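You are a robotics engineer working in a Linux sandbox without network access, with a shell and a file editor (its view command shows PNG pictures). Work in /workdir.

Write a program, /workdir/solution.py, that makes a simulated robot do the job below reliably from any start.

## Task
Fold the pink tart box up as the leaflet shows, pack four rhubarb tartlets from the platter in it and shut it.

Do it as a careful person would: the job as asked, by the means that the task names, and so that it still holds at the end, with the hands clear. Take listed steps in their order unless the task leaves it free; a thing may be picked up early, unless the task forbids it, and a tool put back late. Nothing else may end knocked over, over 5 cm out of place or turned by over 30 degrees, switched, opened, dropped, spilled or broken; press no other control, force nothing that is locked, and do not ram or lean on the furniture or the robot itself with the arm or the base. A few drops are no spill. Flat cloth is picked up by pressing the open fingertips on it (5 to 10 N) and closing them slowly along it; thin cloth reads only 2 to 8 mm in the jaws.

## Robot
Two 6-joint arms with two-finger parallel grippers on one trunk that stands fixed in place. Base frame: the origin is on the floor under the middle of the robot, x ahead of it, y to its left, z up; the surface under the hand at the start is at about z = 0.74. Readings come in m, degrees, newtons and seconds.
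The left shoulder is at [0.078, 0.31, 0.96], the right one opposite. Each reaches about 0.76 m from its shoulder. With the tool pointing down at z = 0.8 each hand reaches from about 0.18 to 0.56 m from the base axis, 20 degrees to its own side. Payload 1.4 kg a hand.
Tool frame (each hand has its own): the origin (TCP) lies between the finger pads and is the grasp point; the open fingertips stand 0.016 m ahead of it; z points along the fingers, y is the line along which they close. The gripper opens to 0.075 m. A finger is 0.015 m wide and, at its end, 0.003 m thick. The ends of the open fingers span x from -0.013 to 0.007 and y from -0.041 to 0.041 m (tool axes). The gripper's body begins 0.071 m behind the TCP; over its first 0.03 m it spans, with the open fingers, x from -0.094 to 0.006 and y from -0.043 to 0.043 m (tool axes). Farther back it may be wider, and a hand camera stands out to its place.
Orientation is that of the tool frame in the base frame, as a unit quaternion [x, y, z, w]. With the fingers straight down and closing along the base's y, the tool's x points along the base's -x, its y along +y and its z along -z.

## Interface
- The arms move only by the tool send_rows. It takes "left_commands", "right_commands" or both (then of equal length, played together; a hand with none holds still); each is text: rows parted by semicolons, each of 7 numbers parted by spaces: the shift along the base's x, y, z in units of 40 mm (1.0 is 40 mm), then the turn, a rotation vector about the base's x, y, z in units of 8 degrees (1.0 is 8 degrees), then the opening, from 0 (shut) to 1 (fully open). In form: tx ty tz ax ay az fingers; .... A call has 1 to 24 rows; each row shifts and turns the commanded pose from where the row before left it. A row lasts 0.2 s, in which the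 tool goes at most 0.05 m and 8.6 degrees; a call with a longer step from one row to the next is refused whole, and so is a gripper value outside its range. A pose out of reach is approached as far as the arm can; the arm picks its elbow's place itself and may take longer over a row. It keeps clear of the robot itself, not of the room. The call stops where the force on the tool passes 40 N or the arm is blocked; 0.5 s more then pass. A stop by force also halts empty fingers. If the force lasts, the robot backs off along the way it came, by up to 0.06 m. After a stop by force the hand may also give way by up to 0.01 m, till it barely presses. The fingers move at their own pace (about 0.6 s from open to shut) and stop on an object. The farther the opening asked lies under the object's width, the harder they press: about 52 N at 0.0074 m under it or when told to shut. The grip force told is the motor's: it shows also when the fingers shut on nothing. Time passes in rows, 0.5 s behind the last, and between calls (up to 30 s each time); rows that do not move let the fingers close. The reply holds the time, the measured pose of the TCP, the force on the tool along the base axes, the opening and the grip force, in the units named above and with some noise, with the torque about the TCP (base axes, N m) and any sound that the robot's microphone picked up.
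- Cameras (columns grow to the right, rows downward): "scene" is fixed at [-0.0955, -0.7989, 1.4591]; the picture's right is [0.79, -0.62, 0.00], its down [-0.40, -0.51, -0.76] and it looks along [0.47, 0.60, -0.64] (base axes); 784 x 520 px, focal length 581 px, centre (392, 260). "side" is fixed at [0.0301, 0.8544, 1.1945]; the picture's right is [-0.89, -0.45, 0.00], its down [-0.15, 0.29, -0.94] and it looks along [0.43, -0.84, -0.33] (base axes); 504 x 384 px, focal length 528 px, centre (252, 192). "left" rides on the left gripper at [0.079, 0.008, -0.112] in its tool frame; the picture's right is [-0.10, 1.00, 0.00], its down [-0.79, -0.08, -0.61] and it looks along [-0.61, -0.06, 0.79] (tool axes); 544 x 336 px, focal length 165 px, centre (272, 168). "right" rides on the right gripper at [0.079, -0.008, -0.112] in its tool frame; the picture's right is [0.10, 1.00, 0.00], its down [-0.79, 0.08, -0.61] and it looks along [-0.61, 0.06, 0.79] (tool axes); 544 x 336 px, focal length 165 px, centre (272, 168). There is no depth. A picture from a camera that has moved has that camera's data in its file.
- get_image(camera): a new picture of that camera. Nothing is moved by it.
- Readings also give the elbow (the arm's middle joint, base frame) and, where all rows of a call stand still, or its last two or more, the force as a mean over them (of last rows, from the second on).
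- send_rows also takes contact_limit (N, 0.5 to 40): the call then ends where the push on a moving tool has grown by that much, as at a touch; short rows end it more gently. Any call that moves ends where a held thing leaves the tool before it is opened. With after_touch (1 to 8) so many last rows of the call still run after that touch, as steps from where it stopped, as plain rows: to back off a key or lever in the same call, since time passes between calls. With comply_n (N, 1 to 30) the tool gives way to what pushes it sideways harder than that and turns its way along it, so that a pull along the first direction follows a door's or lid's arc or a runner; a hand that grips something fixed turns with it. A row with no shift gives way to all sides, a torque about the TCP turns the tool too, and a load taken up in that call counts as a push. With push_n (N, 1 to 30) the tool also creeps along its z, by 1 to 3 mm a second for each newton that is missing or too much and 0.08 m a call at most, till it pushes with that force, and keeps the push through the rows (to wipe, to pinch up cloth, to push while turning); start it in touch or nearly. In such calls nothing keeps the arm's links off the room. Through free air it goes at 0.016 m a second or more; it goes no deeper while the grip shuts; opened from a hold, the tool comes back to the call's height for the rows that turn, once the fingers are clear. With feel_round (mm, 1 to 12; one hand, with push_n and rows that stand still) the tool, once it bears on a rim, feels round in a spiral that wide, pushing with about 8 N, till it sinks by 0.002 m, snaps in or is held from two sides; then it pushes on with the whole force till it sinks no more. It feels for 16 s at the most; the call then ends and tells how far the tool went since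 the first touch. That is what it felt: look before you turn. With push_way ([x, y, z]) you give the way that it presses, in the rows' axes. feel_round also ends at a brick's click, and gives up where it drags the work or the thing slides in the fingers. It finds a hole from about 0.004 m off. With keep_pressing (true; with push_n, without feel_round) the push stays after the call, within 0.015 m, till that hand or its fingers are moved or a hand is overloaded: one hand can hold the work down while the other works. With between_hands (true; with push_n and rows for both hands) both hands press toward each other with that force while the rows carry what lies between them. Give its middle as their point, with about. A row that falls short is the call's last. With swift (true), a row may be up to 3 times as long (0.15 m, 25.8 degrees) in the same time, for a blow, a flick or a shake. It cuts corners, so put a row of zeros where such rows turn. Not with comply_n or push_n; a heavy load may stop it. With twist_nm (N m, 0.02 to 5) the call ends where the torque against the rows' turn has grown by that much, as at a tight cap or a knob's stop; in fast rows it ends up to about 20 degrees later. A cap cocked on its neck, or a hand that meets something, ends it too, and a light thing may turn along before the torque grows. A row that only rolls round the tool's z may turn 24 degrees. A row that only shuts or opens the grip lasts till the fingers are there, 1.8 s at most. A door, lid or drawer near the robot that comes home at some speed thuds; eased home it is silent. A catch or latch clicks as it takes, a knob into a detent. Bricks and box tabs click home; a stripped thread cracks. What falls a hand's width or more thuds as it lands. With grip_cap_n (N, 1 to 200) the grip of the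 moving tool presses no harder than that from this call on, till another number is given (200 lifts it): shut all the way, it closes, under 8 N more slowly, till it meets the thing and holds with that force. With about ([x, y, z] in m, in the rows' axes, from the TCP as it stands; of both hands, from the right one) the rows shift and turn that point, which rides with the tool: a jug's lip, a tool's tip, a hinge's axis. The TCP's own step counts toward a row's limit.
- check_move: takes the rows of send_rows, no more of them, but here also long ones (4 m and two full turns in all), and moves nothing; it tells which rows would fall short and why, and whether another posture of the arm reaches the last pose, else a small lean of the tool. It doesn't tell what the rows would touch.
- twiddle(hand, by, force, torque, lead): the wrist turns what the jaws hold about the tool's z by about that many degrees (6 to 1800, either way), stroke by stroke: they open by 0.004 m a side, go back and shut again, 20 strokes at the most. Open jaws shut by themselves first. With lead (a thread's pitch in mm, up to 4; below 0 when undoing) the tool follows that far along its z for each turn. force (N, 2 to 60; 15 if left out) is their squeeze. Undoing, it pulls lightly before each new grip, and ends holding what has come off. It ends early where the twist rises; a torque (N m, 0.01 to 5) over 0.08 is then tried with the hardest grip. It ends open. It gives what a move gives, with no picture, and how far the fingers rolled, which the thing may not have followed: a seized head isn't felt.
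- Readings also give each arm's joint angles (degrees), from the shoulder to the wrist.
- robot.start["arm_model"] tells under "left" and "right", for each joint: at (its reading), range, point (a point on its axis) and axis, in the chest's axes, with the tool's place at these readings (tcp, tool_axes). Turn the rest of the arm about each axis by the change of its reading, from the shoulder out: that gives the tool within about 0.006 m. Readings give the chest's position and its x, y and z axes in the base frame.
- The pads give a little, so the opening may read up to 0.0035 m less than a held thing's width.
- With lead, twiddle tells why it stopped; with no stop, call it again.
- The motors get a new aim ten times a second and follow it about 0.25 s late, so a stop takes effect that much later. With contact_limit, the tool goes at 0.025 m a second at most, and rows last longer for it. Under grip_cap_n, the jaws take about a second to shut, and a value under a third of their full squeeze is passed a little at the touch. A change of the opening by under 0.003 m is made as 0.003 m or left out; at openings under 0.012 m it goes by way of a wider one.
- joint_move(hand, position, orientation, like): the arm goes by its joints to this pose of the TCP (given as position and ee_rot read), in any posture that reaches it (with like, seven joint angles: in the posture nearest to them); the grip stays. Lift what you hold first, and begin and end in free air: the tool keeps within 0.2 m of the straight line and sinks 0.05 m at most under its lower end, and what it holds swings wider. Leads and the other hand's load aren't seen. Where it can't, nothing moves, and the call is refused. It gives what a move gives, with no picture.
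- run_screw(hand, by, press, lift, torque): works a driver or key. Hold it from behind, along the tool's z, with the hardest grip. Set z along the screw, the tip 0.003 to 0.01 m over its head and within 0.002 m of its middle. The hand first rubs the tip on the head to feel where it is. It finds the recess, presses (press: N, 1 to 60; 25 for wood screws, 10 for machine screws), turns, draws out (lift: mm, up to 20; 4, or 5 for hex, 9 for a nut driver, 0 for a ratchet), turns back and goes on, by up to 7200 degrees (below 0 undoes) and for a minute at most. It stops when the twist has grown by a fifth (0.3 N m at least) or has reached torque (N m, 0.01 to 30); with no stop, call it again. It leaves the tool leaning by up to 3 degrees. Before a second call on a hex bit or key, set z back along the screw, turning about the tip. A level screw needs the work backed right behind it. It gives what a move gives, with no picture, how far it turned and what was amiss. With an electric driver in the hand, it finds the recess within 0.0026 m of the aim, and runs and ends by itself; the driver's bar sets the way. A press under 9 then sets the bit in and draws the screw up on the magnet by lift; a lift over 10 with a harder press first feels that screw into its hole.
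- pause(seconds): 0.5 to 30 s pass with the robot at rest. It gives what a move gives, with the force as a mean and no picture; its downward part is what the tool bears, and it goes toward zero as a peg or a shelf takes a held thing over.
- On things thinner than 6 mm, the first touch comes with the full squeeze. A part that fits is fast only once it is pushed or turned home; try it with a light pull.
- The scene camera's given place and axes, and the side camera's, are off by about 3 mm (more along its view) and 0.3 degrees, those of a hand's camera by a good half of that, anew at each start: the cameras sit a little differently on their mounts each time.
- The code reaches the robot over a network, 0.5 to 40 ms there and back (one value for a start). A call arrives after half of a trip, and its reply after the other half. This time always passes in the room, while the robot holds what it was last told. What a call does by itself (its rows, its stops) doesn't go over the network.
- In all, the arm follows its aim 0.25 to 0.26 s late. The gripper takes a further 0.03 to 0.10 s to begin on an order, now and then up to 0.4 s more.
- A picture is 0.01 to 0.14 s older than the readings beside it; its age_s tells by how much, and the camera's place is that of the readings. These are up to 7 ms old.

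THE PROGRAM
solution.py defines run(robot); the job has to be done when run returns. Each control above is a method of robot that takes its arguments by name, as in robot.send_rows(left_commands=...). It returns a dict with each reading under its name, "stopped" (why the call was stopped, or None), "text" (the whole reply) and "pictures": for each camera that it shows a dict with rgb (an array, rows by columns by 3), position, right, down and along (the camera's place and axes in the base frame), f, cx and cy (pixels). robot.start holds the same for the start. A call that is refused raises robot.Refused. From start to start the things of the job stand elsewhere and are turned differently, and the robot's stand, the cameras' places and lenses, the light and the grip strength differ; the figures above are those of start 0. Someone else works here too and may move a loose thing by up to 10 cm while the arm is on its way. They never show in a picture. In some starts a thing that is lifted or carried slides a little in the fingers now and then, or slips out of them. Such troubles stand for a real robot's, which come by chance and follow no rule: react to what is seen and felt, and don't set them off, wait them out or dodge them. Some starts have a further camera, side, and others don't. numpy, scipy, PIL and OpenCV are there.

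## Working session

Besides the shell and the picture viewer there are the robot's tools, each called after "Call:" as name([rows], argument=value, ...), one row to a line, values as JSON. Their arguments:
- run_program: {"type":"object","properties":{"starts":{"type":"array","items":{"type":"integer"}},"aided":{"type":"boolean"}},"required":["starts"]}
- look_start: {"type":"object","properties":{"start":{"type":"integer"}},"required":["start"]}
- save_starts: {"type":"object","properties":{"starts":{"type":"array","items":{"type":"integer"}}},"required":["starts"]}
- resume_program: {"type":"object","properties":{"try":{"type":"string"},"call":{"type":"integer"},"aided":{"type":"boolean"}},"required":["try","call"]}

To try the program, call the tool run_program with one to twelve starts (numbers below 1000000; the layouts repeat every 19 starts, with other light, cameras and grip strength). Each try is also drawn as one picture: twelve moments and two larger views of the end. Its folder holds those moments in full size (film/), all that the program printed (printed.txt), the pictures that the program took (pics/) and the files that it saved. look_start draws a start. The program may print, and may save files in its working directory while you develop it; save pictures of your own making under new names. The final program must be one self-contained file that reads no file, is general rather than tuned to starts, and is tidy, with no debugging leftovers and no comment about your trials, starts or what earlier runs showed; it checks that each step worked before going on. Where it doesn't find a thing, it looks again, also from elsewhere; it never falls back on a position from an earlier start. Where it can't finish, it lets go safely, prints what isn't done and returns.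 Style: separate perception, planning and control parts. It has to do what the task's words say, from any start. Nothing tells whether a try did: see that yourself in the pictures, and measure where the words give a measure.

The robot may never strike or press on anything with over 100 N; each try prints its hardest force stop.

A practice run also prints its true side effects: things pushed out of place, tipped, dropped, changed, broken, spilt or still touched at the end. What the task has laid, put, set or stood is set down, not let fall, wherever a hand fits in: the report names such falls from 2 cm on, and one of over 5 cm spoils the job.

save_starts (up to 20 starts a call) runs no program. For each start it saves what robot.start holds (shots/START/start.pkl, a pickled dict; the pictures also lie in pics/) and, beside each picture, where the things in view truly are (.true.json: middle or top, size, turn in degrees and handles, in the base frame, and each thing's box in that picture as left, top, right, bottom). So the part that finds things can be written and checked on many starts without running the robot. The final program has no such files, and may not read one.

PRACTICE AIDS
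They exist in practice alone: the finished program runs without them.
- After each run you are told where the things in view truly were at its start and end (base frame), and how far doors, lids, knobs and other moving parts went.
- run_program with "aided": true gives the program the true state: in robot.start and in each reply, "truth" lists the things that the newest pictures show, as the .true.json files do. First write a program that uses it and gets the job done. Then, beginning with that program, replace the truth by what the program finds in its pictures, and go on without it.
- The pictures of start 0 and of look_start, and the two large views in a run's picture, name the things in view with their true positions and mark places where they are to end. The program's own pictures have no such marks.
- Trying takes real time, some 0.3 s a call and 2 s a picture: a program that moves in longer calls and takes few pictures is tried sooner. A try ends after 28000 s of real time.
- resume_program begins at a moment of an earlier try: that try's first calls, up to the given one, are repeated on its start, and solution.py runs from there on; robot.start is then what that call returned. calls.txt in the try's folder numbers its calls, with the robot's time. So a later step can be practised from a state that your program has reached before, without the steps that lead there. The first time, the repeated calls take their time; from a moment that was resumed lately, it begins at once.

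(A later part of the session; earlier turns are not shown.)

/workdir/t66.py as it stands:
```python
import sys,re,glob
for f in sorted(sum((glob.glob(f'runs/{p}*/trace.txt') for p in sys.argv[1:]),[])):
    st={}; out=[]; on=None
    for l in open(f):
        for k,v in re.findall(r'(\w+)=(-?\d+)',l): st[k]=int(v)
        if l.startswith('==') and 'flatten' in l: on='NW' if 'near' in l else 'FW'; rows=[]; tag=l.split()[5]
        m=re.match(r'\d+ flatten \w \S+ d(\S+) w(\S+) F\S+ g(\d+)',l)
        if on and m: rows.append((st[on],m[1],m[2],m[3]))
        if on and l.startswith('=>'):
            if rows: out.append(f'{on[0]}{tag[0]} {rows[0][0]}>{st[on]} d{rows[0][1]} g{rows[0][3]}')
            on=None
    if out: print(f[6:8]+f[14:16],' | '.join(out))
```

View /workdir/runs/093_start67/film.png

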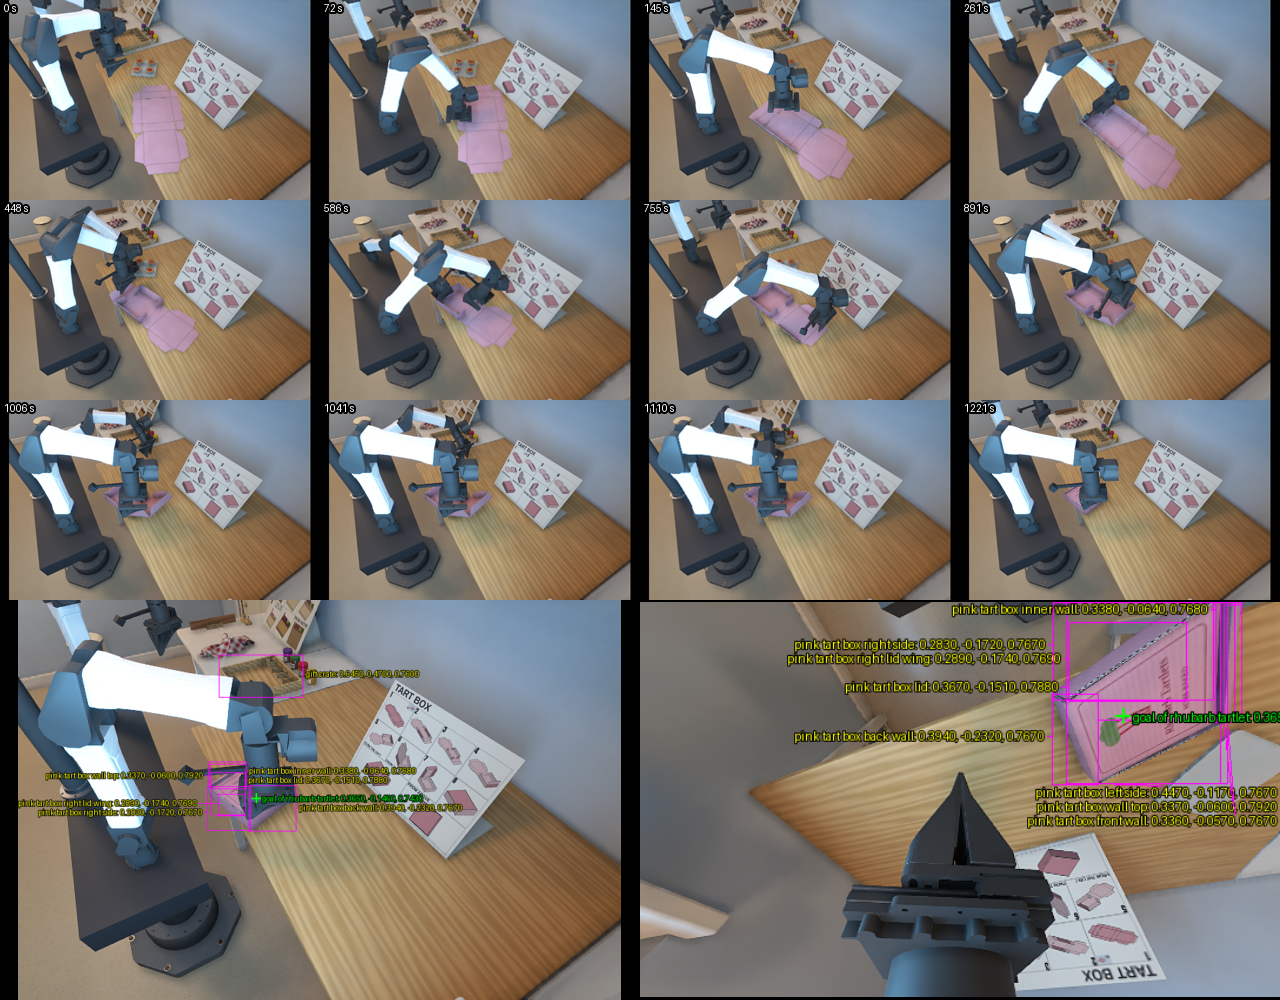

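```bash
cd /workdir; cp -r src src_093; python3 t66.py 093; sed -n '/CK fold_back/,/CK pack/p' runs/093_start67/trace.txt | cut -c1-110 | head -150
```

```text
9347 Nr 162>94 d-3,-3,-1 g0 | Fr 163>94 d1,2,-1 g0
9349 Nr 161>93 d-4,-3,-1 g0 | Fr 161>93 d1,3,-2 g0
9356 Nr 161>93 d-2,-1,-1 g0 | Fr 163>94 d0,3,-2 g0
9357 Nr 159>92 d-3,-3,0 g0 | Fr 162>93 d1,2,-1 g0
9358 Nr 158>91 d-6,-3,0 g0 | Fr 162>94 d2,4,-1 g0
9360 Nr 159>92 d-5,-1,0 g0 | Fr 161>93 d1,3,-2 g0
9363 Nr 162>94 d-4,-3,-1 g0 | Fr 162>93 d1,3,0 g0
9364 Nr 152>88 d-8,-2,0 g0 | Fr 161>93 d2,4,-2 g0
9367 Nr 157>91 d-7,-2,0 g0 | Fr 163>94 d3,3,-1 g0
9369 Nr 158>91 d-3,-3,0 g0 | Fr 162>94 d0,2,-2 g0
9371 Nr 163>94 d-4,-3,-1 g0 | Fr 163>94 d1,1,-1 g0
9374 Nr 159>92 d-6,-2,0 g0 | Fr 161>93 d4,3,-1 g0
=> CK fold_back 483 919
484 travel l 108,545,221 d1,0,0 w31.7 F3,0,1 g0 b3,-3,0 
485 travel r 7,-6,160 d1,0,-1 w74.9 F-1,-1,2 g0 b3,-3,0 
486 LOOK ri 89 e4,-2,0 in96-4 
490 travel r -161,-214,223 d2,0,2 w74.9 F2,-1,1 g0 b3,-3,0 
491 travel l 255,174,152 d0,1,0 w74.9 F-5,1,-1 g0 b3,-3,0 
493 travel l 203,197,120 d-2,4,-5 w74.9 F3,-1,0 g0 b3,-3,0 
== 494 pack pick l-0.1 363,-147,20
495 travel l 342,119,83 d0,-3,3 w74.9 F-5,2,0 g0 b3,-3,0 
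497 pack l 340,121,48 d-2,-3,0 w74.9 F1,0,2 g0 b3,-3,0 
499 pack l 337,125,17 d-4,0,-1 w74.9 F-3,1,1 g0 b3,-3,0 
500 pack l 341,124,19 d0,0,0 w74.9 F-1,0,1 g0 b3,-3,0 
501 pack l 341,124,19 d0,0,0 w47.6 F-3,1,1 g2 b3,-3,0 
502 pack l 336,129,62 d-5,4,-18 w47.6 F1,1,-2 g2 b3,-3,0 
503 pack l 40,-38,73 d0,4,-7 w47.6 F-2,4,-1 g3 b3,-3,0 
504 LOOK le 74 e5,0,0 in96-4 
   T 505 rhub 420,-175,755 tilt 0
505 pack l 41,-42,16 d2,0,4 w47.6 F-1,2,2 g3 b5,-1,0 
506 pack l 40,-38,68 d0,3,-12 w64.7 F0,0,-2 g0 b5,-1,0 
=> 507 pack pick l-0.1 b5,-1,0 bk=38
== 507 pack pick l-0.1 362,-149,20
508 travel l 270,67,79 d1,4,-1 w74.6 F-5,2,0 g0 b5,-1,0 
   T 510 rhub 632,71,760 tilt 0
510 pack l 270,67,49 d1,0,0 w74.6 F0,0,1 g0 b5,-1,0 
=> 511 pack pick l-0.1 b5,-1,0
=> PRINT 511 packing tartlet 2: the tartlet is not where it was
513 let_go l 260,103,102 d1,-2,-6 w74.6 F4,-2,0 g0 b5,-1,0 
517 LOOK leriscsi 88 e4,-2,0 in96-4 
518 travel l 111,547,224 d3,1,3 w74.6 F2,1,1 g0 b3,-3,0 
519 travel r 4,-4,158 d-3,2,-2 w74.9 F-1,-1,-1 g0 b3,-3,0 
523 LOOK leriscsi 90 e4,-2,0 in96-4 
524 travel r 5,-5,157 d-2,1,-3 w74.9 F-2,-2,0 g0 b3,-3,0 
525 LOOK ri 89 e4,-2,1 in96-4 
529 travel r -163,-214,222 d0,-1,0 w74.9 F1,0,-1 g0 b3,-3,1 
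530 travel l 269,192,152 d1,1,-1 w74.6 F-4,1,-1 g0 b3,-3,1 
532 travel l 204,204,124 d1,2,-2 w74.6 F4,-1,0 g0 b3,-3,1 
== 533 pack pick l-0.1 363,-147,19
534 travel l 317,123,70 d-3,4,-11 w74.6 F-5,2,0 g0 b3,-3,1 
536 pack l 323,118,45 d-3,2,-3 w74.6 F-5,0,0 g0 b3,-3,1 
538 pack l 321,124,8 d-1,1,-11 w74.6 F2,-1,6 g0 b3,-3,1 
540 pack l 319,124,12 d0,0,0 w74.6 F5,-2,-1 g0 b3,-3,1 
   ! 541 stopped row 4 (left hand): the held thing left the tool; the commanded pose is now the measured one
   ! 542 stopped row 1 (left hand): the held thing left the tool; the commanded pose is now the measured one
543 pack l 316,127,10 d0,0,1 w45.8 F2,0,-2 g1 b3,-3,1 
544 pack l 323,121,84 d2,-2,4 w45.5 F2,0,-1 g0 b3,-3,1 
=> 544 pack pick l-0.1 b3,-3,1
=> PRINT 544 packing tartlet 2: the tartlet is not in the jaws
545 withdraw l 323,122,83 d0,0,0 w45.5 F-2,1,-1 g0 b3,-3,1 
546 withdraw r -163,-215,223 d0,0,0 w74.9 F-1,0,0 g0 b3,-3,1 
550 LOOK leriscsi 92 e4,-1,0  
551 travel l 108,545,224 d0,-2,4 w45.5 F1,0,0 g0 b3,-2,0 
552 travel r 6,-4,159 d-1,2,-2 w74.9 F0,-1,1 g0 b3,-2,0 
556 LOOK leriscsi 90 e4,-1,0 in96-4 
557 travel r 7,-5,157 d0,1,-3 w74.9 F-1,-1,0 g0 b3,-3,0 
558 LOOK ri 89 e4,-2,1 in96-4 
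562 travel r -161,-214,222 d2,-1,0 w74.9 F2,0,0 g0 b3,-3,1 
563 travel l 273,189,151 d5,0,-2 w74.9 F-4,2,-1 g0 b3,-3,1 
565 travel l 204,203,125 d1,2,0 w74.9 F2,-1,-1 g0 b3,-3,1 
== 566 pack pick l-0.1 363,-147,19
567 travel l 311,113,70 d-4,2,-10 w74.9 F-5,2,0 g0 b3,-3,1 
569 pack l 319,105,32 d-5,4,-16 w74.9 F0,0,1 g0 b3,-3,1 
571 pack l 327,101,23 d0,-1,4 w74.9 F-2,1,0 g0 b3,-3,1 
573 pack l 324,104,14 d0,0,0 w74.9 F-5,2,0 g0 b3,-3,1 
574 pack l 325,104,11 d0,0,-3 w47.6 F-4,1,1 g2 b3,-3,1 
=> 574 pack pick l-0.1 b3,-3,1
=> PRINT 574 packing tartlet 2: the left hand does not reach
576 let_go l 308,146,51 d-7,4,-16 w55.6 F5,-2,-1 g0 b3,-3,1 
580 LOOK leriscsi 91 e4,-1,0 top83+4 
581 travel l 112,547,223 d4,0,2 w55.6 F2,0,0 g0 b3,-2,0 
582 travel r 5,-5,155 d-2,1,-5 w74.9 F-1,0,-1 g0 b3,-2,0 
586 LOOK leriscsi 90 e4,-1,0 top83+4 in96-4 
587 travel r 7,-6,154 d0,0,-6 w74.9 F-2,-1,-1 g0 b3,-2,0 
588 LOOK ri 90 e4,-1,1 top83+4 in96-4 
592 travel r -162,-214,222 d1,-1,1 w74.9 F2,-1,1 g0 b3,-2,1 
593 travel l 271,190,149 d3,0,-3 w74.6 F-2,1,0 g0 b3,-2,1 
595 travel l 204,203,120 d0,2,-5 w74.6 F3,-1,0 g0 b3,-2,1 
== 596 pack pick l-0.1 363,-148,19
597 travel l 314,113,75 d-2,1,-5 w74.6 F-6,1,0 g0 b3,-2,1 
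599 pack l 325,106,47 d2,-2,-2 w74.6 F-5,2,-1 g0 b3,-2,1 
601 pack l 316,118,7 d-4,1,-11 w74.4 F2,-1,4 g0 b3,-2,1 
603 pack l 317,117,10 d0,0,0 w74.6 F6,-2,-1 g0 b3,-2,1 
604 pack l 317,118,10 d1,1,0 w47.3 F5,-3,0 g2 b3,-2,1 
605 pack l 318,119,71 d-2,2,-9 w47.3 F2,0,-2 g2 b3,-2,1 
606 pack l -38,-40,75 d1,1,-5 w47.3 F-2,3,0 g2 b3,-2,1 
607 LOOK le 68 e4,0,0 N89+4 in96-4 
   T 608 rhub 340,-202,755 tilt 0
608 pack l -39,-37,6 d0,4,-6 w47.3 F-1,3,2 g2 b4,-2,0 
609 pack l -39,-41,72 d1,1,-8 w65.3 F2,-2,0 g0 b4,-2,0 
=> 610 pack pick l-0.1 b4,-2,0
== 610 pack pick l-0.2 363,-149,20
611 travel l 296,192,72 d-1,3,-7 w74.9 F6,-1,0 g0 b4,-2,0 
613 pack l 300,193,47 d0,4,0 w74.9 F0,0,1 g0 b4,-2,0 
615 pack l 299,193,17 d0,2,0 w74.9 F0,-1,2 g0 b4,-2,0 
615 pack l 299,193,17 d0,0,0 w74.9 F0,-1,2 g0 b4,-2,0 
616 pack l 299,194,16 d0,0,-1 w48.1 F-2,0,2 g3 b4,-2,0 
617 pack l 297,196,67 d-2,5,-12 w47.8 F1,-1,-1 g3 b4,-2,0 
618 pack l 36,32,72 d-1,3,-7 w47.8 F-2,3,0 g3 b4,-2,0 
619 LOOK le 80 e4,0,0 in96-4 
   T 620 rhub 393,-112,755 tilt 0
620 pack l 36,28,12 d0,-1,2 w47.8 F1,1,3 g3 b4,-1,0 
621 pack l 36,30,71 d-1,2,-8 w65.0 F1,0,-2 g0 b4,-1,0 
=> 622 pack pick l-0.2 b4,-1,0
== 622 pack pick l-0.5 363,-149,20
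623 travel l 217,139,79 d-2,-1,1 w74.9 F-1,1,1 g0 b4,-1,0 
625 pack l 218,137,43 d-2,2,-3 w74.9 F-1,0,1 g0 b4,-1,0 
627 pack l 220,138,10 d-3,2,-7 w74.9 F-3,2,1 g0 b4,-1,0 
628 pack l 223,134,17 d0,0,0 w74.9 F-2,1,0 g0 b4,-1,0 
629 pack l 225,133,20 d1,-1,2 w46.0 F2,-2,1 g3 b4,-1,0 
630 pack l 220,141,69 d-2,4,-9 w46.0 F0,0,-2 g3 b4,-1,0 
631 pack l -36,35,74 d-1,2,-4 w46.0 F-2,5,-1 g4 b4,-1,0 
632 LOOK le 70 e2,-2,1 in96-4 
   T 633 rhub 326,-126,755 tilt 0
633 pack l -36,33,15 d-1,0,6 w46.0 F-2,1,4 g4 b1,-3,1 
634 pack l -35,36,68 d0,3,-10 w65.0 F0,-2,-2 g0 b1,-3,1 
=> 635 pack pick l-0.5 b1,-3,1
637 travel l 101,548,223 d2,1,1 w65.0 F3,0,1 g0 b1,-3,1 
638 travel r 5,-5,157 d-2,1,-4 w74.9 F-2,-1,1 g0 b1,-3,1 
639 LOOK ri 87 e4,-2,1 in96-4 
=> CK pack 640 1137
```

```bash
cd /workdir && grep -n "^GAPE\|GAPE *=\|CARRY_HEIGHT *=\|TART_OPENING *[,=].*=\|ON_SPOT" src/[a-e]*.py | head; cat runs/0{88,89,90,91,92,93}_*/printed.txt | sed 's/[0-9]:/:/' | sort | uniq -c | sort -rn | head -40; for r in runs/0{88,89,90,91,92,93}_*; do grep -B6 "PRINT.*not in the jaws" $r/trace.txt | grep "   T \|pack [lr] " | cut -c1-60 | sed "s/^/${r:5:3}_${r:14} /"; done
```

```text
src/e_plan2.py:1:BITE, GAPE = 0.024, 0.032
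src/e_plan2.py:319:ON_SPOT = 0.015
src/e_plan2.py:321:TART_GRIP, TART_OPENING, CARRY_HEIGHT = 0.0455, 0.065, 0.068
     41 DONE shut
     13 folding the inner panel: the jaws are empty
      9 folding the near panel: the jaws are empty
      9 folding the flap panel: the jaws are empty
      9 folding the far panel: the jaws are empty
      8 shutting the lid: something is in the way of the lid
      8 looking from above: the box is not seen clearly
      8 locking the front wall: the fingertips have missed the back ears
      7 packing tartlet : the tartlet is not in the jaws
      7 folding the near panel: the squeeze was stopped
      6 folding the near wing panel: the jaws are empty
      6 folding the far front ear: the jaws are empty
      4 packing tartlet : the tartlet is not where it was
      4 locking the front wall: the tabs have not clicked
      4 folding the far panel: the squeeze was stopped
      3 locking the front wall: the inner wall has not gone down
      3 go: the right hand does not reach
      3 folding the far wing panel: the push was stopped
      2 looking again: the box is not seen clearly
      2 folding the far wing panel: the jaws are empty
      2 folding the far front ear: the box has been moved
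      2 UNFINISHED locking the front wall
      1 raising the back wall: a finger has landed on the card
      1 packing tartlet : the left hand does not reach
      1 locking the front wall: the jaws are empty
      1 locking the front wall: the box has been moved
      1 locking the front wall: a finger has landed on the card
      1 folding the near front ear: the jaws are empty
      1 folding the near back ear: the jaws are empty
      1 folding the inner panel: the push was stopped
      1 folding the far wing panel: a finger has landed on the card
      1 folding the far panel: the push was stopped
      1 folding the far front ear: a finger has landed on the card
      1 UNFINISHED shutting the lid
      1 UNFINISHED folding the inner panel
      1 UNFINISHED folding the far front ear
090_36 508 pack r 110,229,18 d0,0,0 w75.0 F1,0,2 g0 b-3,0,0 
090_36 509 pack r 108,227,13 d-2,-2,-5 w48.0 F-1,0,2 g12 b-3,0,0 
090_36 511 pack r 107,226,65 d-2,-1,-13 w21.5 F-4,-1,0 g0 b-3,0,0 
090_36 512 pack r -33,-36,80 d1,1,2 w0.0 F2,1,-1 g46 b-3,0,0 
090_36 538 pack r 103,218,16 d0,0,0 w74.8 F0,1,0 g0 b-2,-2,-1 
090_36 539 pack r 101,216,12 d-1,-2,-4 w49.3 F-1,0,2 g2 b-2,-2,-1 
090_36    T 540 rhub 408,-9,760 tilt 0
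090_36 541 pack r 103,216,73 d0,-2,-5 w13.9 F0,1,-1 g0 b-2,-2,-1 
091_30 494 pack l -49,407,15 d-4,2,-2 w74.9 F0,-1,1 g0 b4,0,0 
091_30 496 pack l -48,407,15 d0,0,0 w74.9 F-1,1,0 g0 b4,0,0 
091_30 497 pack l -48,407,16 d1,0,0 w48.6 F-2,0,0 g4 b4,0,0 
091_30 499 pack l -43,405,80 d2,0,2 w0.0 F0,0,-1 g14 b4,0,0 
092_34 514 pack l 276,262,31 d-4,-9,12 w74.9 F0,-1,4 g0 b1,-2,0 
092_34 516 pack l 278,271,18 d0,0,0 w74.9 F-3,0,1 g0 b1,-2,0 
092_34    T 517 rhub 476,198,760 tilt 0
092_34 517 pack l 280,271,18 d2,0,0 w45.1 F-3,-1,1 g0 b1,-2,0 
092_34 518 pack l 278,275,75 d-2,3,-5 w45.1 F-1,1,0 g0 b1,-2,0 
092_41 532 pack l 303,371,18 d0,0,0 w74.9 F-2,-1,-2 g0 b-2,-2,-1 
092_41 533 pack l 306,371,26 d4,0,9 w46.8 F4,2,-1 g4 b-2,-2,-1 
092_41    T 534 rhub 594,275,760 tilt 0
092_41 535 pack l 300,373,61 d-3,1,-20 w44.2 F-5,0,-1 g0 b-2,-2,-1 
093_58 523 pack r 53,354,68 d-2,-5,-10 w48.6 F-1,0,-2 g2 b3,-2,0 
093_58    T 524 rhub 388,-57,764 tilt 40
093_58    T 525 rhub 406,-40,752 tilt 0
093_58 525 pack r -29,38,80 d5,2,2 w46.2 F2,2,-1 g0 b3,-2,0 
093_67 540 pack l 319,124,12 d0,0,0 w74.6 F5,-2,-1 g0 b3,-3,1 
093_67 543 pack l 316,127,10 d0,0,1 w45.8 F2,0,-2 g1 b3,-3,1 
093_67 544 pack l 323,121,84 d2,-2,4 w45.5 F2,0,-1 g0 b3,-3,1 cat: 'runs/089_*/printed.txt': No such file or directory
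grep: runs/089_*/trace.txt: No such file or directory
```

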